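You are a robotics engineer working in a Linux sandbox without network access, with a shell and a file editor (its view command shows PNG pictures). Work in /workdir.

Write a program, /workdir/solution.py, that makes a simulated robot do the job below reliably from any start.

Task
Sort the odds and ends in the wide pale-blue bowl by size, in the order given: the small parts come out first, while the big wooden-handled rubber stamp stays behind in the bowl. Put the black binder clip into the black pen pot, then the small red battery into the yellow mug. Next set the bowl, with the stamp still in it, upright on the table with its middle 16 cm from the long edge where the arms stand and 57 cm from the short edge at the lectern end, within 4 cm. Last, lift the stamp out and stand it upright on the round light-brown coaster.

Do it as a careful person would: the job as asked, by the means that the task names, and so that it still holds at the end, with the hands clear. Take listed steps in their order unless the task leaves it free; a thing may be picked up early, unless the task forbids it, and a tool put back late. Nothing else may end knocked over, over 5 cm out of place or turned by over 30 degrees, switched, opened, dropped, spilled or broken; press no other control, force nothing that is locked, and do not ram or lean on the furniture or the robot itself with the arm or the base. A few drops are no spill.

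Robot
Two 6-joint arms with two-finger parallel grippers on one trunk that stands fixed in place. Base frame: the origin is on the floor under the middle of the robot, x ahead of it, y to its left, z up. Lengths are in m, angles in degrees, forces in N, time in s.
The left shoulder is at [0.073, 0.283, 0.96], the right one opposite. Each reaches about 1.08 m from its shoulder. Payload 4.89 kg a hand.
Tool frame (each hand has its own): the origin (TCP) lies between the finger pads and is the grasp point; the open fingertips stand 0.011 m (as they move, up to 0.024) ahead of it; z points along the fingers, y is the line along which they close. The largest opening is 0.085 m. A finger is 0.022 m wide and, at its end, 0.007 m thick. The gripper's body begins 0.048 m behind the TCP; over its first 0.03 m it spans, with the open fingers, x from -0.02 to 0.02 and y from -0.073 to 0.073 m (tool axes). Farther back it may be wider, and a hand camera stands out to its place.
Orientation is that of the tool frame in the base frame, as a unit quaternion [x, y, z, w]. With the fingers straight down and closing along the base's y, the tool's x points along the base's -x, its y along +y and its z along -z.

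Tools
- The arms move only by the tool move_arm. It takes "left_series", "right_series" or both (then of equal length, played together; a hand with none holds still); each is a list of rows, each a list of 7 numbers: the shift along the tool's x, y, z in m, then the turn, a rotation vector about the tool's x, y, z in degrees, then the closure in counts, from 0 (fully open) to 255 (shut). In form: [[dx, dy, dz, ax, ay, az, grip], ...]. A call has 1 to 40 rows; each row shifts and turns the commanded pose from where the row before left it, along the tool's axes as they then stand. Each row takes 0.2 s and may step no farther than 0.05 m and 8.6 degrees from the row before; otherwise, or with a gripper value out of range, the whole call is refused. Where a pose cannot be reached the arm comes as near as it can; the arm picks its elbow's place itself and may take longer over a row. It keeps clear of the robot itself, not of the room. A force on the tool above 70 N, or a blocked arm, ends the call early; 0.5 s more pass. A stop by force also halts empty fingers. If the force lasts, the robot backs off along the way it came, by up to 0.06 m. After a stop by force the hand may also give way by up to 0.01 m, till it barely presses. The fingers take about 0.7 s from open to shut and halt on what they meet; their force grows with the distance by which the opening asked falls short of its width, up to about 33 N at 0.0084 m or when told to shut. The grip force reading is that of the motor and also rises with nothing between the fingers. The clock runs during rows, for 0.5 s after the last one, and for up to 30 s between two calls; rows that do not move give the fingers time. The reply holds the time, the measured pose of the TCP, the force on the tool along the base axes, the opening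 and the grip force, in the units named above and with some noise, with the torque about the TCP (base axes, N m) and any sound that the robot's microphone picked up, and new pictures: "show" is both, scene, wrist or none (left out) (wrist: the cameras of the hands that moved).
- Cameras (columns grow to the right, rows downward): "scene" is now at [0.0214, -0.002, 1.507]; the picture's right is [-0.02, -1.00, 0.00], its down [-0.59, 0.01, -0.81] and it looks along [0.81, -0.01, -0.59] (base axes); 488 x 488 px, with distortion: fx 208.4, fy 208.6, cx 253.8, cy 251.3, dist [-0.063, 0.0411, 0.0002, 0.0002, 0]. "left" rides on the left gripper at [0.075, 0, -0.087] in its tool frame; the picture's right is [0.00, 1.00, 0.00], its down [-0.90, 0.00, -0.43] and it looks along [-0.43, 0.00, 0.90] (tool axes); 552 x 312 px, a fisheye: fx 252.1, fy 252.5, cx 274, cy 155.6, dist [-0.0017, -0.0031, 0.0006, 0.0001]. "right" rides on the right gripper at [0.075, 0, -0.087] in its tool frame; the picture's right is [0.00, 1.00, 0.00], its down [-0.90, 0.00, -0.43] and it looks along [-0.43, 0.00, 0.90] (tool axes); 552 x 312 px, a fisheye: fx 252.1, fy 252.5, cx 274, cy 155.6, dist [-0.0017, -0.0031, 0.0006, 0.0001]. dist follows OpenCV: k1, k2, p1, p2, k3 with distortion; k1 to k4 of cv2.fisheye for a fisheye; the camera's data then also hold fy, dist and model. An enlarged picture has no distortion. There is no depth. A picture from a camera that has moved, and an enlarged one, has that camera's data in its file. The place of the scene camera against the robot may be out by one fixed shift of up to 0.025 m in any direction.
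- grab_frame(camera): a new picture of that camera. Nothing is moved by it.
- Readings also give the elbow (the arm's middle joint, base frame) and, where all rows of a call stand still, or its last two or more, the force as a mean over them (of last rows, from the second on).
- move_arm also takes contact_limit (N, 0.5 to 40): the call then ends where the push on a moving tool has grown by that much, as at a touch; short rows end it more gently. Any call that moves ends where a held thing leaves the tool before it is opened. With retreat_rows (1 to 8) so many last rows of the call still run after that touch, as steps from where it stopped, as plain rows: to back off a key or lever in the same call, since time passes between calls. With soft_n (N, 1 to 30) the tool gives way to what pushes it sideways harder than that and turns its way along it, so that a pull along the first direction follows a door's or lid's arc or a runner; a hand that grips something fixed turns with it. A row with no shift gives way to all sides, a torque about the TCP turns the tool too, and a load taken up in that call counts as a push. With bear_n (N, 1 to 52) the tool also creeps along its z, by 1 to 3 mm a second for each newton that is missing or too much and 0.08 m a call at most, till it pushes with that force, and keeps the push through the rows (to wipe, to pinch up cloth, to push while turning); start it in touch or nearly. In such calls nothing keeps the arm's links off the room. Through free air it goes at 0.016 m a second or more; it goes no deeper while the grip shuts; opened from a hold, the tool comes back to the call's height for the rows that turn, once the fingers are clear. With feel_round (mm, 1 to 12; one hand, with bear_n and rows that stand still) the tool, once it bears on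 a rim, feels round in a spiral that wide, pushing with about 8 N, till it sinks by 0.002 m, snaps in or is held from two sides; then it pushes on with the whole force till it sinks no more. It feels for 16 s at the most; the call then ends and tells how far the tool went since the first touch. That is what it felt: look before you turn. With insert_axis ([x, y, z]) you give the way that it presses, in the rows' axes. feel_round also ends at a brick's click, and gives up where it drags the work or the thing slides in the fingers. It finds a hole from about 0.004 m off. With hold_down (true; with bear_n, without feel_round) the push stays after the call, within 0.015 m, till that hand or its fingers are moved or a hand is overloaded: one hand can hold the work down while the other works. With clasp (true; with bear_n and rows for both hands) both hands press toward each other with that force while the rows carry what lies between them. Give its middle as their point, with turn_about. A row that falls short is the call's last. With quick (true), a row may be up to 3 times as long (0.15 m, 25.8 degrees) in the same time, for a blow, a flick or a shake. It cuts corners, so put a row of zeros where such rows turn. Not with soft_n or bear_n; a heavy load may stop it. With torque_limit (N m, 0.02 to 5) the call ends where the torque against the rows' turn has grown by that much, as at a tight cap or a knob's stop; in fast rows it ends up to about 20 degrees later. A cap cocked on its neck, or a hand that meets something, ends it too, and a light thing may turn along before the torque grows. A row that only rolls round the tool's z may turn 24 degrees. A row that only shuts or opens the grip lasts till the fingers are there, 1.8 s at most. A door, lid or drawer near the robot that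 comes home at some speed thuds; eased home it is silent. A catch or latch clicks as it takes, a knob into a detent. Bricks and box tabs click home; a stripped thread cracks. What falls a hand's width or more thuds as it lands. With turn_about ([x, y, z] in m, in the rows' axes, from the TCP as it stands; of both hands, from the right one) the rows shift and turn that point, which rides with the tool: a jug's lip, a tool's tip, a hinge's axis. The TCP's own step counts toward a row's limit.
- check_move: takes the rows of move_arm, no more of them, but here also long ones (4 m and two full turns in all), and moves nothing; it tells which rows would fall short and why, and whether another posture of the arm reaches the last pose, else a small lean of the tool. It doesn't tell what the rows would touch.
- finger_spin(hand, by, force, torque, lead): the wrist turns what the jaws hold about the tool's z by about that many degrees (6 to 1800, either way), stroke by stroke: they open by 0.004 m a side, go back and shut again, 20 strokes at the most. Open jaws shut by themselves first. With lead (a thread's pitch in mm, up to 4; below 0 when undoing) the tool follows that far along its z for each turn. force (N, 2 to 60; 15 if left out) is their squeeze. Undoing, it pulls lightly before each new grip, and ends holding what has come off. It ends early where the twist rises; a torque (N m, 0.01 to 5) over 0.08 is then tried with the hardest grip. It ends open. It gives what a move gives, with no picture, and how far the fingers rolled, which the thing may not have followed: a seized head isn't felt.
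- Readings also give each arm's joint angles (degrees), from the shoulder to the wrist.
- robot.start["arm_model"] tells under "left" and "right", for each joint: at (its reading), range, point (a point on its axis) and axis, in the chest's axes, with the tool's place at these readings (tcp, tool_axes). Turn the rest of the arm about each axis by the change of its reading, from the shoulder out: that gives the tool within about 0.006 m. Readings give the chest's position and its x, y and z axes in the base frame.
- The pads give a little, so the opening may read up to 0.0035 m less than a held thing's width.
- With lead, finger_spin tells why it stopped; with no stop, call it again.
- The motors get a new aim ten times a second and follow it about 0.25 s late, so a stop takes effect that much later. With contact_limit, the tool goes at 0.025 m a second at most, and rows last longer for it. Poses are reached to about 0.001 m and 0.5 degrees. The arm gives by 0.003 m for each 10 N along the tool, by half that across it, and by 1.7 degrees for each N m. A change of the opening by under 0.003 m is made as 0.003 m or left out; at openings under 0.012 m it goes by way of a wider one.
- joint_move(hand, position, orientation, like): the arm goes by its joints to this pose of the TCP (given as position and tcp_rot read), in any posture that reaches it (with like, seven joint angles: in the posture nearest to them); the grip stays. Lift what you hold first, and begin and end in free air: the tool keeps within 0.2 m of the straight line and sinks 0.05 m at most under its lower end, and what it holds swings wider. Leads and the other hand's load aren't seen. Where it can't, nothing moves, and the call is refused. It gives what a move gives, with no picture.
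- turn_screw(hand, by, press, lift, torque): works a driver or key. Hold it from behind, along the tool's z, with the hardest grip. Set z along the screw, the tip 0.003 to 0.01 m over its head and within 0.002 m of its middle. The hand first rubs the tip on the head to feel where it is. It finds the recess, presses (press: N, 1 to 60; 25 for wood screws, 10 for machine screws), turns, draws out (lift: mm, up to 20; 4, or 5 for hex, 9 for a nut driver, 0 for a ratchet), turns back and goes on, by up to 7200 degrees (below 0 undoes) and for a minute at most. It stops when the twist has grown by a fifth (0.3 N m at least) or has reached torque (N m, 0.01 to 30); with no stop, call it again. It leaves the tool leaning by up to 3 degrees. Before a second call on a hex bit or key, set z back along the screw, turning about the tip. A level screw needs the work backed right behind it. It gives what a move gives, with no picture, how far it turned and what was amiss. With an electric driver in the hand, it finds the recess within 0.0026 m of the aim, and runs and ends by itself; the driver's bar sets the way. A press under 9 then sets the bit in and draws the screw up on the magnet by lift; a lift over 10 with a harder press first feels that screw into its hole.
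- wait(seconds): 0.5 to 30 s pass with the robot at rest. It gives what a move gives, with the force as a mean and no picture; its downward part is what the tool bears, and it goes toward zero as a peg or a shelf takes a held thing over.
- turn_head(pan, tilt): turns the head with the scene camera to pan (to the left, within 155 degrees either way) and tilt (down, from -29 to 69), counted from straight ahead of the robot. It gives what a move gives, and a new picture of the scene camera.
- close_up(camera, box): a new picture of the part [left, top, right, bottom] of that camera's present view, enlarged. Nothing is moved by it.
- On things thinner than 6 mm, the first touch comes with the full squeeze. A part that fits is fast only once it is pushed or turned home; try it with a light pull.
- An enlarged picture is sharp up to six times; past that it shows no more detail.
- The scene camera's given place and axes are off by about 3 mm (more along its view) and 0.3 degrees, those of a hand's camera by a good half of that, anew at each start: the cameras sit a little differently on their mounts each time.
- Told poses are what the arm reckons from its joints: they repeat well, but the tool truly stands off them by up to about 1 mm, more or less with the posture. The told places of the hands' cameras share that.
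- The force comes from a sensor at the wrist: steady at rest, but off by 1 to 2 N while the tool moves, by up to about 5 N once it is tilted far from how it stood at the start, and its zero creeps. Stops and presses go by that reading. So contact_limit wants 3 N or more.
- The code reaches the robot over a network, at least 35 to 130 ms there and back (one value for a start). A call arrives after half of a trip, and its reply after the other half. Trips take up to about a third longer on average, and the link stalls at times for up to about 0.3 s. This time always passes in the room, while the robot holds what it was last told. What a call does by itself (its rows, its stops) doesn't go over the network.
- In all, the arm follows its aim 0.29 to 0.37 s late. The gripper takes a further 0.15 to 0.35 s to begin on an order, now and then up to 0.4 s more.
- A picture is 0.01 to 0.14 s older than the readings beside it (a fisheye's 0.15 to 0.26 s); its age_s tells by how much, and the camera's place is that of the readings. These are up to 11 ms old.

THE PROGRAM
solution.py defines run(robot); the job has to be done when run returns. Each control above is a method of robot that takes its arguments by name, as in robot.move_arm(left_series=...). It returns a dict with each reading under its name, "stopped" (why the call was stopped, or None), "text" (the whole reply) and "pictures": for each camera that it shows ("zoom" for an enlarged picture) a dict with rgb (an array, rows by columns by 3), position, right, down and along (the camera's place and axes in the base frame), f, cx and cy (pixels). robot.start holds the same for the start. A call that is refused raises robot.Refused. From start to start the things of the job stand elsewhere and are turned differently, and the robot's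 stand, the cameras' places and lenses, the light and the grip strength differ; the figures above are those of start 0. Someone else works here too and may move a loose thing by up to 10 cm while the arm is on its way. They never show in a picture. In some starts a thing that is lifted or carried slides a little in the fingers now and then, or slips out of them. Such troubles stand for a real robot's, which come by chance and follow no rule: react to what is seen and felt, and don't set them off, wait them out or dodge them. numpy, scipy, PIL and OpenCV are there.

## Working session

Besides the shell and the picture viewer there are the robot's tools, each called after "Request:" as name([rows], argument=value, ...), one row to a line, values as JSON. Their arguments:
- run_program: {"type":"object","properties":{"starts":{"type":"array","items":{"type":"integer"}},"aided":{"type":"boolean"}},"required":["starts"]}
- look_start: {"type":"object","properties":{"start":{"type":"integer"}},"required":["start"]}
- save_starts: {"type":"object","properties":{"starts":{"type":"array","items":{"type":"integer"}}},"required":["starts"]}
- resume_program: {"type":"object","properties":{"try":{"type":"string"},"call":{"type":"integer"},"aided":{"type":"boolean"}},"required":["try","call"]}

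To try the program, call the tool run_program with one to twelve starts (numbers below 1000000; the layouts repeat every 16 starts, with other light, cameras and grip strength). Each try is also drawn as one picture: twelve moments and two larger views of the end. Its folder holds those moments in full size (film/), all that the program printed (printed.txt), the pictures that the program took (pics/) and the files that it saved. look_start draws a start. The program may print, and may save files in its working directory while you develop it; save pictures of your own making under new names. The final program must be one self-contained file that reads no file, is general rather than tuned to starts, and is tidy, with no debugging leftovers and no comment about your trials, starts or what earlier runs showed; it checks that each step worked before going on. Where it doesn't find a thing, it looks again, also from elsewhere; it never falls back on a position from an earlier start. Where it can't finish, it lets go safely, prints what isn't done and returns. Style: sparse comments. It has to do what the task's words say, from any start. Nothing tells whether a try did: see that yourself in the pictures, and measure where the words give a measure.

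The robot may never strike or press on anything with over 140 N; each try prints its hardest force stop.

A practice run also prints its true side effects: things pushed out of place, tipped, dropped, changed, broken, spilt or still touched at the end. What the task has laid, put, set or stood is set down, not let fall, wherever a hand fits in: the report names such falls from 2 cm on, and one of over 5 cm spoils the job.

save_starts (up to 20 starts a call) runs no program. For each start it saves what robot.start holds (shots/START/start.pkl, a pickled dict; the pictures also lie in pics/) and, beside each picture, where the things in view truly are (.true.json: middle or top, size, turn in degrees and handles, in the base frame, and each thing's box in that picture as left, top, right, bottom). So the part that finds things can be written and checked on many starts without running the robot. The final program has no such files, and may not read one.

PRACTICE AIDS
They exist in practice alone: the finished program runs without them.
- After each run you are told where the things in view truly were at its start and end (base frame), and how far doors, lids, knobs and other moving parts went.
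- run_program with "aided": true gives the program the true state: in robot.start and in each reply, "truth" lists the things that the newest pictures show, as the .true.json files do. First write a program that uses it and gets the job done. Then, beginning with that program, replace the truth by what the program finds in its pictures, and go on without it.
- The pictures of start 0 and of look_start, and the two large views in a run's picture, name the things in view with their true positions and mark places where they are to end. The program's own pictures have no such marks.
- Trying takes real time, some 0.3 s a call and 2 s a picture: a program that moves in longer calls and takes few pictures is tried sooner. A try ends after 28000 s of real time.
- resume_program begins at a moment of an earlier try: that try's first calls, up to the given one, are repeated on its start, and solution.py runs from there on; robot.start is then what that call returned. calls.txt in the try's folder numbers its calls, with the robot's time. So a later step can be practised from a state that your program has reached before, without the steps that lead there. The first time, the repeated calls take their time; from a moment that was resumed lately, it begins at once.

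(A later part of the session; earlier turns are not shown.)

```bash
cd /workdir && ls && cat build.sh && wc -l src/*.py && cat src/d_plan.py
```

```text
base0.py
build.sh
cstat.py
data.py
ed.py
ev.py
gv.py
lay.py
mkset.py
mont.py
ov.py
pics
reg.py
runs
rz.py
sets
shots
show.py
sm.py
solution.py
src
start0
t1.py
t10.py
t11.py
t12.py
t13.py
t14.py
t15.py
t16.py
t17.py
t18.py
t18mod.py
t18s.py
t19.py
t2.py
t20.py
t21.py
t22.py
t23.py
t24.py
t25.py
t26.py
t27.py
t28.py
t28s.py
t29.py
t3.py
t30.py
t31.py
t32.py
t33.py
t34.py
t35.py
t36.py
t37.py
t4.py
t40.py
t41.py
t42.py
t43.py
t44.py
t45.py
t46.py
t47.py
t48.py
t49.py
t5.py
t50.py
t51.py
t52.py
t53.py
t54.py
t6.py
t7.py
t8.py
t9.py
tplan.py
tune.py
v
vis.py
yz.py
#!/bin/bash
cd /workdir; out=solution.py; : > $out; first=1
for f in a_head b_geom c_vision c_match d_plan e_arms e_eyes e_scout f_job "$@"; do
  [ -z "$first" ] && printf '\n\n' >> $out; first=; cat src/$f.py >> $out; done
python -c "import ast;ast.parse(open('solution.py').read())"; wc -l $out
    45 src/a_head.py
   209 src/b_geom.py
   199 src/c_match.py
   197 src/c_vision.py
   344 src/d_plan.py
    25 src/dev_drop.py
    34 src/dev_exp.py
    29 src/dev_fault.py
    94 src/dev_log.py
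    20 src/dev_resume.py
    87 src/e_arms.py
    60 src/e_eyes.py
   255 src/e_scout.py
   320 src/f_job.py
   114 src/stage1.py
  2032 total
# ---------------------------------------------------------------- planning

Pinch = namedtuple("Pinch", "width gap give tips z y cost")  # give: how far the fingertips may stay short
Grasp = namedtuple("Grasp", "score hand pose hover gap width")
Aim = namedtuple("Aim", "target poses costs rise")  # without poses, the thing goes into a narrow vessel
Place = namedtuple("Place", "score pose hover")
Touch = namedtuple("Touch", "ways toward lift cost")  # lift: after the fingertips have met the thing or the floor
Nudge = namedtuple("Nudge", "score name press motion lift")
CAMERA_AT = np.array([0.075, 0, -0.087])
CAMERA_BODY = np.array([[0.082, 0, -0.102, 0.028]])
RELEASE, BEST_PLACE = 0.0045, 4
HEADROOM = 0.16  # where nothing is known, what is this high above the table passes over glasses and the like


def without(things, *names):
    return {name: pose for name, pose in things.items() if name not in names}


def apart(a, b):
    return norm((a - b)[..., :2])


def floor_under(things, p):
    floor = np.full(p.shape[:-1], TABLE_Z)
    for name in things.keys() & ROUND.keys():
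        floor = np.where(apart(p, things[name].p) < ROUND[name].radius, TABLE_Z + ROUND[name].floor, floor)
    return floor


def nearer_hand(p):
    return "left" if p[1] > -0.02 else "right"


def reach_cost(hand, poses):
    """Infinite out of reach; otherwise grows near the limits and where the wrist or the camera hangs low."""
    slack, camera = posture(hand, poses).slack, lowest(poses, CAMERA_BODY) - TABLE_Z
    cost = 40 * np.maximum(0.025 - slack, 0) + 25 * np.maximum(HEADROOM + 0.01 - wrist_height(hand, poses), 0)
    return np.where((slack > 0) & (camera > 0.015), cost + 50 * np.maximum(0.06 - camera, 0), np.inf)


def plan_view(hand, now, things, target, distance, balls, unlike=(), reverse=False):
    """A pose from which the hand's camera looks down on the target, from another side than along the unlike sights."""
    tilt, toward, spin, raised = grid([0, 10, 20, 30, 42, 55], range(0, 360, 30), range(0, 360, 20), [2, 12, 24])
    keep = (tilt > 0) | (toward == 0)
    tilt, toward, spin, raised = tilt[keep], toward[keep], spin[keep], raised[keep]
    sight = leaning(tilt, toward)
    R = swing(-Z, sight) @ turn(Z, spin) @ DOWN @ turn(Y, raised)
    rays = target - sight[:, None] * np.arange(0.006, 0.15, 0.008)[:, None]
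    blocked = sum(distance_to(name, things[name], rays).min(1) < 0.004 for name in things.keys() & VESSELS)
    best, least = None, np.inf
    for farther in (0, 0.04, 0.09, 0.16):
        poses = Pose(target - sight * (distance + farther) - R @ CAMERA_AT, R)
        cost = reach_cost(hand, poses) + tilt / 12 + 22 * farther + np.abs(raised - 12) / 40 + 4 * blocked
        cost += np.abs(posture(hand, poses).roll - posture(hand, now).roll) / 250 + angle(R[..., 2], -Z) / 60
        for other in unlike:
            cost += np.maximum(30 - angle(sight, other), 0) / 3
        if reverse:
            cost += 3 * (1 + R[..., 0] @ now.R[:, 0])
        cost += 40 * np.maximum(TABLE_Z + HEADROOM - lowest(poses, balls[::5]), 0)
        order = np.argsort(cost)[:120]
        some = pick_out(poses, order)
        clear = (clearance(some, balls, things) > 0.02) & (lowest(some, balls) > TABLE_Z + 0.11)
        for i in order[clear & np.isfinite(cost[order])][:1]:
            if cost[i] < least:
                best, least = pick_out(poses, i), cost[i]
    return best


def rim_pinches(pose):
    shape, (around,) = ROUND["bowl"], grid(range(0, 360, 10))
    slope = np.degrees(np.arctan2(shape.radius - shape.foot, shape.height))
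    z = leaning(np.full_like(around, slope), around)
    rim = heading(around) * (shape.radius + shape.inner) / 2 + shape.height * Z
    return [Pinch(0.005, 0.025, 0.0085, apply(pose, rim + 0.038 * z), z, heading(around), 0 * around)]


def face_pinches(width, gap, give, y, points, depth, pitches, rolls, costs):
    """Pinches across two faces with the normal y, the fingertips going that deep past each of the points."""
    if abs(y[2]) > 0.75:
        return []
    pitch, roll, i = grid(pitches, rolls, range(len(points)))
    down, i = unit(-Z + y * y[2]), i.astype(int)
    z = turn(y, pitch) @ turn(np.cross(y, down), roll) @ down
    cost = np.abs(pitch) / 60 + np.abs(roll) * (0.015 + width) + costs[i]
    return [Pinch(width, gap, give, points[i] + depth * z, z, np.tile(y, (len(z), 1)), cost)]


def stamp_pinches(pose):
    """By the knob, or, where the stamp has fallen over, by its block too."""
    fallen = pose.R[2, 2] < 0.9
    lean, toward = grid([0, 15, *range(25, 150 if fallen else 70, 8)], range(0, 360, 15))
    z, y = leaning(lean, toward) @ pose.R.T, heading(toward + 90) @ pose.R.T
    found = [Pinch(0.030, 0.05, 0.019, apply(pose, KNOB + 0.024 * z @ pose.R), z, y, 2 * np.abs(y[:, 2]))]
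    for axis, width, *spots in BLOCK_FACES if fallen else []:
        points = apply(pose, np.column_stack(grid(*spots)) * MM)
        found += face_pinches(width, width + 0.016, 0.004, pose.R[:, axis], points, 0.007,
                              range(-63, 64, 7), (-14, 0, 14), np.full(len(points), 0.5))
    return found


def pinches_along(pose, width, y, offsets, depth, roll=16, cost=0.0, play=0.011):
    points = pose.p + offsets[:, None] * MM * pose.R[:, 1]
    return face_pinches(width, width + play, 0.0085, y, points, depth, range(-48, 49, 4), range(-roll, roll + 1, 4),
                        cost + (offsets / 20) ** 2)


def battery_pinches(pose):
    if abs(pose.R[2, 1]) < 0.9:
        return pinches_along(pose, 0.0143, unit(np.cross(pose.R[:, 1], Z)), np.arange(-22, 23, 2), 0.009)
    closings, upward = heading(np.arange(0, 180, 20)), np.sign(pose.R[2, 1]) * np.array([6, 14])
    return [pinch for y in closings for pinch in pinches_along(pose, 0.0143, y, upward, 0.009, 8)]


def clip_pinches(pose):
    """By the body's flanks or ends, or across the wire loop."""
    x, _, z = pose.R.T
    found = pinches_along(pose, 0.016, z, np.arange(-8, 1, 2), 0.008)
    for play, cost in ((0.011, 0), (0.005, 3)):
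        found += pinches_along(pose, 0.032, x, np.arange(-6, 9, 2), 0.008, 16, cost, play)
        found += pinches_along(pose, 0.0145, x, np.arange(25, 32, 3), 0.006, 4, cost, play)
    return found


def fingertip_ways(width, point, depth, closings):
    return [way for y in closings for way in face_pinches(width, 0.008, 0.006, y, point[None], depth,
                                                          range(-40, 41, 8), range(-40, 41, 5), np.zeros(1))]


def touches(name, pose, floor):
    """Ways to shift a thing: the stamp by its knob, the battery straddled lest it roll, the clip by a side."""
    if name == "stamp":
        return [Touch(stamp_pinches(pose), None, 0.004, 0)]
    if name == "battery":
        across = unit(np.cross(pose.R[:, 1] + MM * X, Z))
        astride = fingertip_ways(0.008, pose.p, -0.005, [across])
        return [Touch(astride, toward, -0.0012, cost) for toward, cost in ((across, 0), (-across, 0), (None, 5))]
    closings = heading(np.degrees(np.arctan2(pose.R[1, 0], pose.R[0, 0])) + np.array([0, 90]))
    found, balls = [], placed(pose, thing_balls(name))
    for normal in np.vstack([pose.R.T, -pose.R.T]):
        if abs(normal[2]) < 0.5:
            out = unit(normal * [1, 1, 0])
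            height = floor + (0.009 if normal @ pose.R[:, 1] > 0.9 else 0.002)  # in front, above the loop
            far = ((balls[:, :3] - pose.p) @ out + balls[:, 3])[balls[:, 2] + balls[:, 3] > height].max() + 0.014
            spot = on_table(pose.p + far * out, height - TABLE_Z)
            found.append(Touch(fingertip_ways(0.0, spot, 0.0, closings), -out, 0.0015, 100 * (far - 0.025)))
    return found


def pinches(name, pose):
    return {"clip": clip_pinches, "battery": battery_pinches, "bowl": rim_pinches, "stamp": stamp_pinches}[name](pose)


def withdrawn(name, poses, balls):
    """Where the hand stands before it comes to a thing, and after it has left it."""
    z = poses.R[..., 2]
    out = unit(Z - z) if name == "stamp" else -z
    rise = np.maximum(TABLE_Z + 0.105 - lowest(poses, balls), 0.05) / np.maximum(out[..., 2], 0.3)
    return shifted(poses, out * rise[..., None])


def plan_grasps(hand, name, things, ways, count, missed, least_room=-0.002):
    """The best grasps, by their clearance on the way in and by the arm's reach, and unlike those that missed."""
    target, others, grasps = things[name], without(things, name), []
    floor = TABLE_Z if name == "bowl" else floor_under(others, target.p)
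    for width, gap, give, tips, z, y, cost in ways:
        balls = hand_balls(gap)
        tips, cost = np.vstack([tips, tips]), np.tile(cost, 2)
        R = frame(np.vstack([z, z]), np.vstack([y, -y]))
        z = R[..., 2]
        poses = Pose(tips - z * tip_depth(width), R)
        sunk = floor + 0.002 + tip_depth(width) - tip_depth(gap) - lowest(poses, balls)
        back = np.maximum(sunk, 0) / np.maximum(-z[:, 2], 0.1)
        poses = shifted(poses, -z * back[:, None])
        hover = withdrawn(name, poses, balls)
        cost = cost + reach_cost(hand, poses) + reach_cost(hand, hover) + 150 * np.maximum(back - 0.004, 0)
        cost += np.abs(posture(hand, poses).roll) / 500
        for other in missed:
            cost += 2 * (norm(poses.p - other.p) < 0.006) * (angle(z, other.R[:, 2]) < 10)
        ok = np.flatnonzero(np.isfinite(cost) & (back < give) & (z[:, 2] < -0.3))
        wanted = 0.012 if name in ("bowl", "stamp") else 0.007
        room = np.minimum(clearance(pick_out(poses, ok), balls, others), wanted)
        value = room / wanted * 7 - cost[ok]
        order = np.argsort(-value)[:max(150, 3 * count)]
        ok, room = ok[order], room[order]
        for k in (0.1, 0.25, 0.45, 0.7, 1):
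            way = shifted(pick_out(poses, ok), k * (hover.p - poses.p)[ok])
            room = np.minimum(room, clearance(way, balls, others))
        if name in SOLID and gap > width:
            room = np.minimum(room, 10 * clearance(pick_out(poses, ok), balls, {name: target}) - 0.003)
        room = np.minimum(room, wrist_clearance(hand, pick_out(poses, ok), others) - 0.01)
        grasps += [Grasp(r / wanted * 7 - cost[i], hand, pick_out(poses, i), pick_out(hover, i), gap, width)
                   for i, r in zip(ok, room) if r > least_room]
    return sorted(grasps, key=lambda g: -g.score)[:count]


def ease(hand, name, things):
    """Roughly, how well a small thing can be taken where it lies, and how much room it has."""
    pose = things[name]
    ways = [Pinch(*way[:3], *(a[::7] for a in way[3:])) for way in pinches(name, pose)]
    grasps = plan_grasps(hand, name, things, ways, 1, [], -0.02)
    room = clearance(pose, thing_balls(name), without(things, name))
    return max([grasp.score for grasp in grasps] + [-20]) + 100 * min(room, 0.03)


def nudges(name, things, allowed, tried):
    """Ways to shift and turn a thing along clear paths, unlike those that were tried."""
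    pose, others = things[name], without(things, name)
    twists = [0] if name == "battery" else range(-40, 41, 20)
    toward, length, twist = grid(range(0, 360, 20), (0.015, 0.03, 0.045), twists)
    shifts = heading(toward) * length[:, None]

    def motions(k=1.0):
        R = turn(Z, k * twist)
        return Pose(pose.p + k * shifts - R @ pose.p, R)

    def room_along(start, balls, obstacles):
        return np.array([clearance(compose(motions(k), start), balls, obstacles) for k in (0, 0.3, 0.6, 1)])

    room = room_along(pose, thing_balls(name), without(others, "battery") if name == "clip" else others)
    clear = (room.min(0) > min(room[0, 0], 0.002) - 0.002) & (room[-1] > 0.004) & allowed(pose.p + 2 * shifts)
    shifts, twist = shifts[clear], twist[clear]
    options = [Nudge(-np.inf, name, None, motion, 0) for motion in map(Pose, *motions())]
    for hand, touch in itertools.product(SIDE if options else [], touches(name, pose, floor_under(others, pose.p))):
        for press in plan_grasps(hand, name, things, touch.ways, 8, []):
            ends = compose(motions(), press.pose)
            ways = ends.p - press.pose.p
            askew = 0 if touch.toward is None else angle(ways, turn(Z, twist / 2) @ touch.toward) + np.abs(twist) / 2
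            free = room_along(press.pose, hand_balls(press.gap), others).min(0)
            value = press.score + 1000 * np.minimum(free - 0.004, 0) - 20 * norm(shifts) - np.abs(twist) / 40
            value -= touch.cost + reach_cost(hand, ends) + np.maximum(askew - 20, 0) / 5
            value -= 4 * sum(norm(press.pose.p - other.p) < 0.008 for other in tried)
            able = (free > -0.002) & (askew < 45) & (name == "stamp" or np.abs(twist) < 1500 * norm(ways))
            options = [Nudge(v, name, press, old.motion, touch.lift) if v > old.score and ok else old
                       for v, ok, old in zip(value, able, options)]
    return sorted((nudge for nudge in options if nudge.press), key=lambda nudge: -nudge.score)[:80]


def plan_nudge(taker, name, things, options):
    """Of these nudges, the one after which the hand gets at the small thing best."""
    now, best = ease(taker, name, things), None
    for nudge in options:
        gain = ease(taker, name, {**things, nudge.name: compose(nudge.motion, things[nudge.name])}) - now
        if gain > 0.5 and (not best or nudge.score + gain > best.score):
            best = nudge._replace(score=nudge.score + gain)
    return best


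def plan_insertion(hand, now, name, held, width, things, vessel):
    """The pose that takes the held thing deepest into a vessel too narrow for the whole hand."""
    shape, at = ROUND[vessel], things[vessel].p
    balls = with_load(width + RELEASE, name, held)
    load = thing_balls(name)
    lean, toward, yaw = grid([0, 8, 16, 24, 32, 42], range(0, 360, 30), range(0, 360, 20))
    keep = (lean > 0) | (toward == 0)
    R = swing(-Z, leaning(lean[keep], toward[keep])) @ turn(Z, yaw[keep]) @ DOWN
    rough = Pose(at + shape.height * Z - 0.02 * R[..., 2], R)
    R = R[posture(hand, rough).slack > -0.02]
    if not len(R):
        return None
    points = balls[:, :3] @ np.swapaxes(R, 1, 2)
    low = points[:, -len(load):, :2]
    middle = (low.min(1) + low.max(1)) / 2
    tips = R[:, :2, 2] * 0.005
    best = None
    for share in (0, 0.35, 0.7, 1):
        centre = middle + share * (tips - middle)
        outward = norm(points[..., :2] - centre[:, None]) + balls[:, 3] - (shape.inner - 0.003)
        spare = -outward[:, -len(load):].max(1)
        bulge = np.sqrt(np.maximum((balls[:, 3] + 0.003) ** 2 - np.maximum(balls[:, 3] + 0.003 - outward, 0) ** 2, 0))
        height = np.where(outward > 0, shape.height + bulge - points[..., 2], 0).max(1)
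        bottom = (points[..., 2] - balls[:, 3]).min(1)
        height = np.maximum(height, shape.floor + 0.003 - bottom)
        poses = Pose(at + np.column_stack([-centre, height]), R)
        hover = shifted(poses, np.maximum(shape.height + 0.025 - height - bottom, 0)[:, None] * Z)
        fall = compose(poses, held).p[:, 2] - at[2] - shape.floor
        cost = 100 * fall + reach_cost(hand, poses) + reach_cost(hand, hover) + angle(R[..., 2], -Z) / 60
        cost += np.abs(posture(hand, poses).roll - posture(hand, now).roll) / 300 + 600 * np.maximum(0.002 - spare, 0)
        order = np.argsort(cost)[:40]
        some = pick_out(poses, order)
        others = without(things, vessel, name)
        clear = np.minimum(clearance(some, balls, others), wrist_clearance(hand, some, others)) > 0.008
        for i in order[clear & np.isfinite(cost[order]) & (spare[order] > -0.002)][:1]:
            if best is None or -cost[i] > best.score:
                best = Place(-cost[i], pick_out(poses, i), pick_out(hover, i))
    return best


def plan_setting(hand, name, held, gap, things, wanted, costs, rise):
    """The best of the wanted poses (with their costs) for setting the held thing down."""
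    poses = compose(wanted, inverse(held))
    hover = shifted(poses, rise * Z)
    cost = costs + reach_cost(hand, poses) + reach_cost(hand, hover)
    order = np.argsort(cost)[:80]
    order = order[np.isfinite(cost[order])]
    if not len(order):
        return None
    others = without(things, name, *(["coaster"] if name == "stamp" else []), *(["stamp"] if name == "bowl" else []))
    some, balls = pick_out(poses, order), with_load(gap, name, held)
    room = np.minimum(clearance(some, balls, others), clearance(pick_out(hover, order), balls, others))
    room = np.minimum(room, wrist_clearance(hand, some, others) - 0.01)
    above = lowest(some, hand_balls(gap)) > floor_under(without(things, name), wanted.p[order]) + 0.0015
    value = np.where(above & (room > 0.004), BEST_PLACE * np.minimum(room / 0.02, 1) - cost[order], -np.inf)
    i = order[np.argmax(value)]
    return Place(value.max(), pick_out(poses, i), pick_out(hover, i)) if np.isfinite(value.max()) else None


def plan_placing(name, grasp, held, things, aim):
    if aim.poses:
        return plan_setting(grasp.hand, name, held, grasp.gap, things, aim.poses, aim.costs, aim.rise)
    return plan_insertion(grasp.hand, grasp.hover, name, held, grasp.width, things, aim.target)


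def within_reach(hand, pose):
    base = np.array([0.06, 0.42 * SIDE[hand], pose.p[2]])
    for _ in range(30):
        if posture(hand, pose).slack > 0.003:
            break
        pose = shifted(pose, 0.005 * unit(base - pose.p))
    return pose


def plan_route(hand, start, goal, balls, things, heights, margin=0.015):
    """Corners of a way up, across and down, at the first of these heights that is clear."""
    best = None
    ends = min(clearance(start, balls, things), clearance(goal, balls, things))
    for height in heights:
        for swerve in (0, 0.06, -0.06, 0.12, -0.12):
            corners = [start, goal]
            if swerve:
                half = pick_out(between(hand, start, goal, [0.5]), 0)
                corners.insert(1, shifted(half, swerve * unit(np.cross(Z, goal.p - start.p))))
            raised = [shifted(c, max(TABLE_Z + height - lowest(c, balls), 0) * Z) for c in corners]
            sag = max(TABLE_Z + height - lowest(route(hand, raised, 0.05, 15), balls).min(), 0)
            corners = [start, *(within_reach(hand, shifted(c, sag * Z)) for c in raised), goal]
            way = route(hand, corners, 0.012, 6)
            room = min(clearance(way, balls, things).min(), wrist_clearance(hand, way, things).min(),
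                       lowest(way, balls).min() - TABLE_Z + 0.01)
            if posture(hand, way).slack.min() < -0.004:
                room -= 0.1
            if room > min(margin, ends - 0.002):
                return corners
            if best is None or room > best[0]:
                best = room, corners
    return best[1]
```

```bash
cd /workdir && cat src/f_job.py
```

```text
# ---------------------------------------------------------------- the job

STEPS = {"clip": "the binder clip is not in the pen pot", "battery": "the battery is not in the mug",
         "bowl": "the bowl is not in its place", "stamp": "the stamp does not stand on the coaster"}
DETOUR = {"pot": "bowl", "mug": "bowl", "coaster": "spare"}
CARRY_HEIGHTS = {"clip": (0.12, 0.17), "battery": (0.12, 0.17),
                 "bowl": (0.03, 0.06, 0.125, 0.17), "stamp": (0.04, 0.06, 0.095, 0.13, 0.17)}
LIFT = {"bowl": 0.03, "stamp": 0.04}
YAWS = turn(Z, np.arange(0, 360, 10.0))
TRIES = 9


class Job:
    def __init__(self, robot):
        self.arms = Arms(robot)
        self.scout = Scout(robot, self.arms)
        self.things = self.scout.things
        self.finished, self.missed, self.pushed = set(), [], []
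        self.grasp = self.way_out = self.doubted = self.spare = None

    def work(self):
        self.scout.survey()
        for name in [*STEPS, "bowl"]:
            self.see_to(name)
            if name == "battery":
                self.spare = self.things["bowl"].p

    def see_to(self, name):
        """Looks, and acts, until the thing is seen to be where it belongs."""
        if name not in self.finished:
            self.look_ahead(name)
        self.finished.discard(name)
        for attempt in range(TRIES + 1):
            self.locate(name)
            strayed = name == "bowl" and "stamp" not in self.finished and not self.scout.is_in("stamp", "bowl")
            if self.in_place(name) and not strayed:
                self.finished.add(name)
                return
            if attempt == TRIES:
                raise Stuck(f"the {name} could not be moved")
            if name == "stamp" and not self.bowl_stayed():
                self.see_to("bowl")
            elif strayed:
                self.bring("stamp", "bowl")
            else:
                self.bring(name, TARGET[name])

    def goal(self):
        return apply(self.scout.table, np.array([[FROM_LONG_EDGE, -FROM_SHORT_EDGE, 0]]))[0]

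    def in_place(self, name):
        pose = self.things[name]
        if name == "bowl":
            return apart(pose.p, self.goal()) < 0.028
        if name == "stamp":
            return angle(pose.R[:, 2], Z) < 10 and apart(pose.p, self.things["coaster"].p) < 0.022
        return self.scout.is_in(name, TARGET[name])

    def bowl_stayed(self):
        if not self.scout.is_in("stamp", "bowl"):
            self.scout.find_round(self.hand_for("bowl"), "bowl")
        return self.in_place("bowl")

    def hand_for(self, name):
        ends = [self.things[n].p for n in (name if name in self.things else "bowl", TARGET[name]) if n in self.things]
        return nearer_hand(np.mean(ends if len(ends) == 2 else [*ends, self.goal()], 0))

    def look_ahead(self, name):
        if name == "bowl":
            picture = self.scout.look(self.hand_for(name), self.goal(), 0.34, 0.22)
            for other in self.things.keys() & set(TARGET.values()):
                self.scout.notice(other, picture, self.things[other].p, 0.11)
        else:
            self.scout.find_round(self.hand_for(name), TARGET[name])

    def locate(self, name):
        hand = self.hand_for(name)
        if name != "bowl":
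            self.scout.find_small(hand, name)
        elif "stamp" in self.finished:
            self.scout.find_round(hand, name)
        else:
            inside = self.scout.is_in("stamp", "bowl")
            self.scout.find_small(hand, "stamp")
            if not inside:
                self.scout.find_round(hand, name)

    def aim(self, name, target):
        if target in ("pot", "mug"):
            return Aim(target, None, 0, 0)
        if target == "table":
            poses = spread(disc(self.goal(), 0.02, 0.01), UPRIGHT[None])
            return Aim(target, poses, 250 * apart(poses.p, self.goal()), 0.03)
        if target == "spare":
            return self.righting
        floor = on_table(self.things[target].p, ROUND[target].floor)
        if target == "coaster":
            return Aim(target, spread(floor[None], YAWS), 0, 0.034)
        poses = lying(name, disc(floor, 0.025, 0.025), resting(name))
        return Aim(target, poses, angle(poses.R[..., 2], Z) / 30, 0.09)

    @cached_property
    def righting(self):
        """A fallen stamp is stood up where the bowl was, or first laid there so that it can be."""
        upright = Aim("spare", spread(self.spare[None], YAWS), 0, 0.04)
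        laid = lying("stamp", self.spare[None], resting("stamp")[::2])
        laid = pick_out(laid, laid.R[:, 2, 2] < 0.5)
        onward = [self.choose("stamp", upright, {**self.things, "stamp": pose})[0] for pose in map(Pose, *laid)]
        poses = Pose(*map(np.concatenate, zip(upright.poses, laid, Pose(laid.p, laid.R @ turn(Z, 180.0)))))
        return Aim("spare", poses, np.concatenate([np.zeros(len(YAWS)), 13 - np.array(onward * 2)]), 0.04)

    def choose(self, name, aim, things):
        """The grasp that is best both for taking the thing and for putting it down, after its score."""
        best, first, ways = (-np.inf, None), self.hand_for(name), pinches(name, things[name])
        strange = apart(things[name].p, self.spare) if aim.target == "spare" else 0  # unknown things may stand near
        for hand in sorted(SIDE, key=lambda other: other != first):
            for grasp in plan_grasps(hand, name, things, ways, 500 if aim.poses else 6, self.missed):
                if aim.poses and grasp.score + BEST_PLACE - np.min(aim.costs) <= best[0]:
                    break
                place = plan_placing(name, grasp, compose(inverse(grasp.pose), things[name]), things, aim)
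                if place:
                    risk = 2 * (hand != first) + strange * max(angle(grasp.pose.R[:, 2], -Z) - 15, 0) / 2
                    risk += Rotation.from_matrix(grasp.pose.R.T @ place.pose.R).magnitude() / 3
                    best = max(best, (grasp.score + place.score - risk, grasp), key=lambda choice: choice[0])
        return best

    def plan(self, name, target):
        """The aim and the grasp; what lies awkwardly is first put where it can be taken anew."""
        fallen = target == "coaster" and angle(self.things[name].R[:, 2], Z) > 20
        aim = self.aim(name, "spare" if fallen else target)
        _, grasp = self.choose(name, aim, self.things)
        if aim.target in DETOUR and (not grasp or grasp.score < 0):
            detour = self.aim(name, DETOUR[aim.target])
            _, other = self.choose(name, detour, self.things)
            if other and (not grasp or other.score > grasp.score + 3):
                return detour, other
        return aim, grasp

    def way_to_free(self, name, grasp):
        """A nudge, if a small thing lies too close to a wall or to the stamp to be taken well."""
        misses = sum(norm(pose.p - self.things[name].p) < 0.04 for pose in self.missed)
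        if name in ("bowl", "stamp") or (grasp and grasp.score > 1 + 2 * misses):
            return None
        movable = self.scout.within("bowl") if self.scout.is_in(name, "bowl") else [name]
        options = [nudge for thing in movable for nudge in nudges(thing, self.things, self.scout.on_top, self.pushed)]
        nudge = plan_nudge(self.hand_for(name), name, self.things, options)
        return nudge if nudge and (not grasp or nudge.score > grasp.score - 2 * misses) else None

    def bring(self, name, target):
        aim, grasp = self.plan(name, target)
        nudge = self.way_to_free(name, grasp)
        self.grasp = nudge.press if nudge else grasp
        try:
            if nudge:
                (self.move_aside if nudge.name == "stamp" else self.push)(nudge)
            elif grasp:
                self.take(name, grasp, 0.091 if name == "stamp" and self.scout.is_in(name, "bowl") else LIFT.get(name))
                self.deliver(name, aim, grasp)
        except Lost as lost:
            self.fell(*lost.args)
        except Setback:
            pass
        self.back_off()

    def fell(self, name, pose):
        self.scout.put(name, Pose(on_table(pose.p), UPRIGHT if name == "bowl" else pose.R))

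    def unmoved(self, hand, names):
        """Whether the hand, from where it is, sees the things where they were."""
        first = names[0]
        picture = self.scout.eyes.from_hand(hand, middle_of(first, self.things[first]), 0.1)
        unsure = 0.004 * (self.scout.eyes.error[hand] is None)
        for name in names:
            pose = self.things[name]
            fit = self.scout.eyes.fit_near(name, self.scout.clear_view(name, picture), pose)
            there = credible(name, fit, 0.7) if name in SOLID else fit.outline > 0.32
            if not there or apart(fit.pose.p, pose.p) > (0.003 if name in SOLID else 0.005) + unsure:
                return False
        return True

    def approach(self, name, grasp):
        hand, pose = grasp.hand, self.things[name]
        self.arms.open(hand, grasp.gap)
        if not self.scout.go(hand, grasp.hover):
            self.missed.append(grasp.pose)
            raise Setback
        confirmed = self.doubted is not None and norm(self.doubted.p - pose.p) < 0.003
        if not confirmed and not self.unmoved(hand, ["bowl", name] if self.scout.is_in(name, "bowl") else [name]):
            self.doubted = pose
            raise Setback
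        self.way_out = grasp.hover

    def move_aside(self, nudge):
        """Shifts the stamp within the bowl, just clear of its floor."""
        grasp, self.missed = nudge.press, []
        self.take(nudge.name, grasp, nudge.lift)
        there = compose(nudge.motion, grasp.pose)
        self.arms.feel(grasp.hand, shifted(there, nudge.lift * Z))
        self.set_down(grasp, there)

    def push(self, nudge):
        arms, name, press, hand = self.arms, nudge.name, nudge.press, nudge.press.hand
        self.approach(name, press)
        self.missed, self.pushed = [], [*self.pushed, press.pose]
        arms.feel(hand, shifted(press.pose, 0.006 * press.pose.R[:, 2]), 3.0)
        if norm(arms.pose(hand).p - press.pose.p) < 0.01:
            arms.follow(hand, [shifted(arms.pose(hand), nudge.lift * Z)])
            end = compose(nudge.motion, arms.pose(hand))
            arms.feel(hand, shifted(end, 0.004 * unit(end.p - arms.pose(hand).p)), 8.0)
            self.things[name] = compose(nudge.motion, self.things[name])
            self.way_out = compose(compose(arms.pose(hand), inverse(press.pose)), press.hover)

    def take(self, name, grasp, lift):
        arms, hand, pose = self.arms, grasp.hand, self.things[name]
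        self.approach(name, grasp)
        arms.feel(hand, grasp.pose)
        if norm(arms.pose(hand).p - grasp.pose.p) < 0.003:
            arms.shut(hand, grasp.width)
            if max(0.0015, 0.8 * grasp.width - 0.003) < arms.gap(hand) < grasp.width + 0.004:
                arms.load[hand] = Load(name, compose(inverse(arms.pose(hand)), pose), arms.gap(hand))
                arms.follow(hand, [shifted(grasp.pose, lift * Z) if lift else grasp.hover], 0.02)
                self.way_out = None
                return
        self.missed.append(grasp.pose)
        raise Setback

    def carry(self, hand, goal):
        """Slowly and no higher than need be: past the bowl's rim, the stamp comes down to the table at once."""
        name, held, _ = self.arms.load[hand]
        here, bowl, heights = self.arms.pose(hand), self.things["bowl"].p, CARRY_HEIGHTS[name]
        stamp, things = compose(here, held), self.scout.obstacles(hand)
        leaving = name == "stamp" and stamp.R[2, 2] > 0.9 and apart(here.p, bowl) < 0.08 and apart(goal.p, bowl) > 0.2
        for veer in (0.0, 20.0, -20.0, 40.0, -40.0) if leaving else ():
            outside = on_table(bowl + 0.145 * turn(Z, veer) @ unit(on_table(goal.p) - bowl), heights[0])
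            low = shifted(here, outside - stamp.p)
            room = min(clearance(low, self.arms.balls(hand), things), wrist_clearance(hand, low, things))
            if room > 0.018 and posture(hand, low).slack > 0:
                self.scout.go(hand, low, heights[2:], 0.022)
                break
        return self.scout.go(hand, goal, heights, 0.022)

    def deliver(self, name, aim, grasp):
        hand, target = grasp.hand, aim.target
        sure = target not in ROUND
        if name == "stamp":
            self.scout.look_at_load(hand)
        for _ in range(4):
            place = plan_placing(name, grasp, self.arms.load[hand].held, self.things, aim)
            if not place or not self.carry(hand, place.hover):
                return
            if sure or self.unmoved(hand, [target]):
                if self.set_down(grasp, place.pose) if aim.poses else self.insert(grasp, place):
                    return
                self.arms.follow(hand, [place.hover], 0.02)
            if target in ROUND:
                before = self.things[target]
                self.scout.find_round(hand, target)
                aim, sure = self.aim(name, target), apart(self.things[target].p, before.p) < 0.004

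    def insert(self, grasp, place):
        self.way_out = place.hover
        self.grasp = grasp._replace(gap=grasp.width + RELEASE)  # wider, the fingers would jam
        self.arms.feel(grasp.hand, place.pose, 3.0)
        if norm(self.arms.pose(grasp.hand).p - place.pose.p) > 0.012:
            return False
        self.release(grasp.hand, self.grasp.gap)
        return True

    def set_down(self, grasp, pose):
        """Lowers the thing until it is borne; it may hang lower in the fingers than it did."""
        arms, hand, name = self.arms, grasp.hand, self.arms.load[grasp.hand].name
        for _ in range(4):
            before = arms.pose(hand).p[2]
            touched = arms.feel(hand, shifted(pose, -0.025 * Z), 3.5)
            now = arms.pose(hand).p[2]
            if not touched or now < pose.p[2] + 0.004 or before - now < 0.002:
                break
        if now > pose.p[2] + 0.034:
            return False
        self.way_out = withdrawn(name, arms.pose(hand), hand_balls(grasp.gap))
        self.release(hand, grasp.gap)
        return True

    def release(self, hand, gap):
        load = self.arms.load[hand]
        pose = compose(self.arms.pose(hand), load.held)
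        self.arms.open(hand, gap)
        self.scout.sights.clear()
        self.scout.put(load.name, Pose(on_table(pose.p), UPRIGHT) if load.name == "bowl" else pose)

    def back_off(self):
        """Puts back what is still held, and takes the hand out of the way."""
        if not self.grasp:
            return
        grasp, hand = self.grasp, self.grasp.hand
        if self.arms.load[hand]:
            try:
                self.carry(hand, shifted(grasp.pose, 0.04 * Z))
                self.set_down(grasp, grasp.pose)
            except Lost as lost:
                self.fell(*lost.args)
        if self.arms.grip[hand] == SHUT:
            self.arms.open(hand, grasp.gap)
        if self.way_out:
            self.arms.follow(hand, [self.way_out], 0.02)
        self.arms.open(hand, WIDE_OPEN)
        self.grasp = self.way_out = None


def run(robot):
    job = Job(robot)
    try:
        job.work()
    except Exception as trouble:  # whatever stops the job, nothing may stay in the hands
        print(f"Stopped: {trouble}.")
        job.back_off()
    for hand in SIDE:
        job.scout.park(hand)
    left = [text for name, text in STEPS.items() if name not in job.finished]
    print("Not done: " + "; ".join(left) + "." if left else "All done.")
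```

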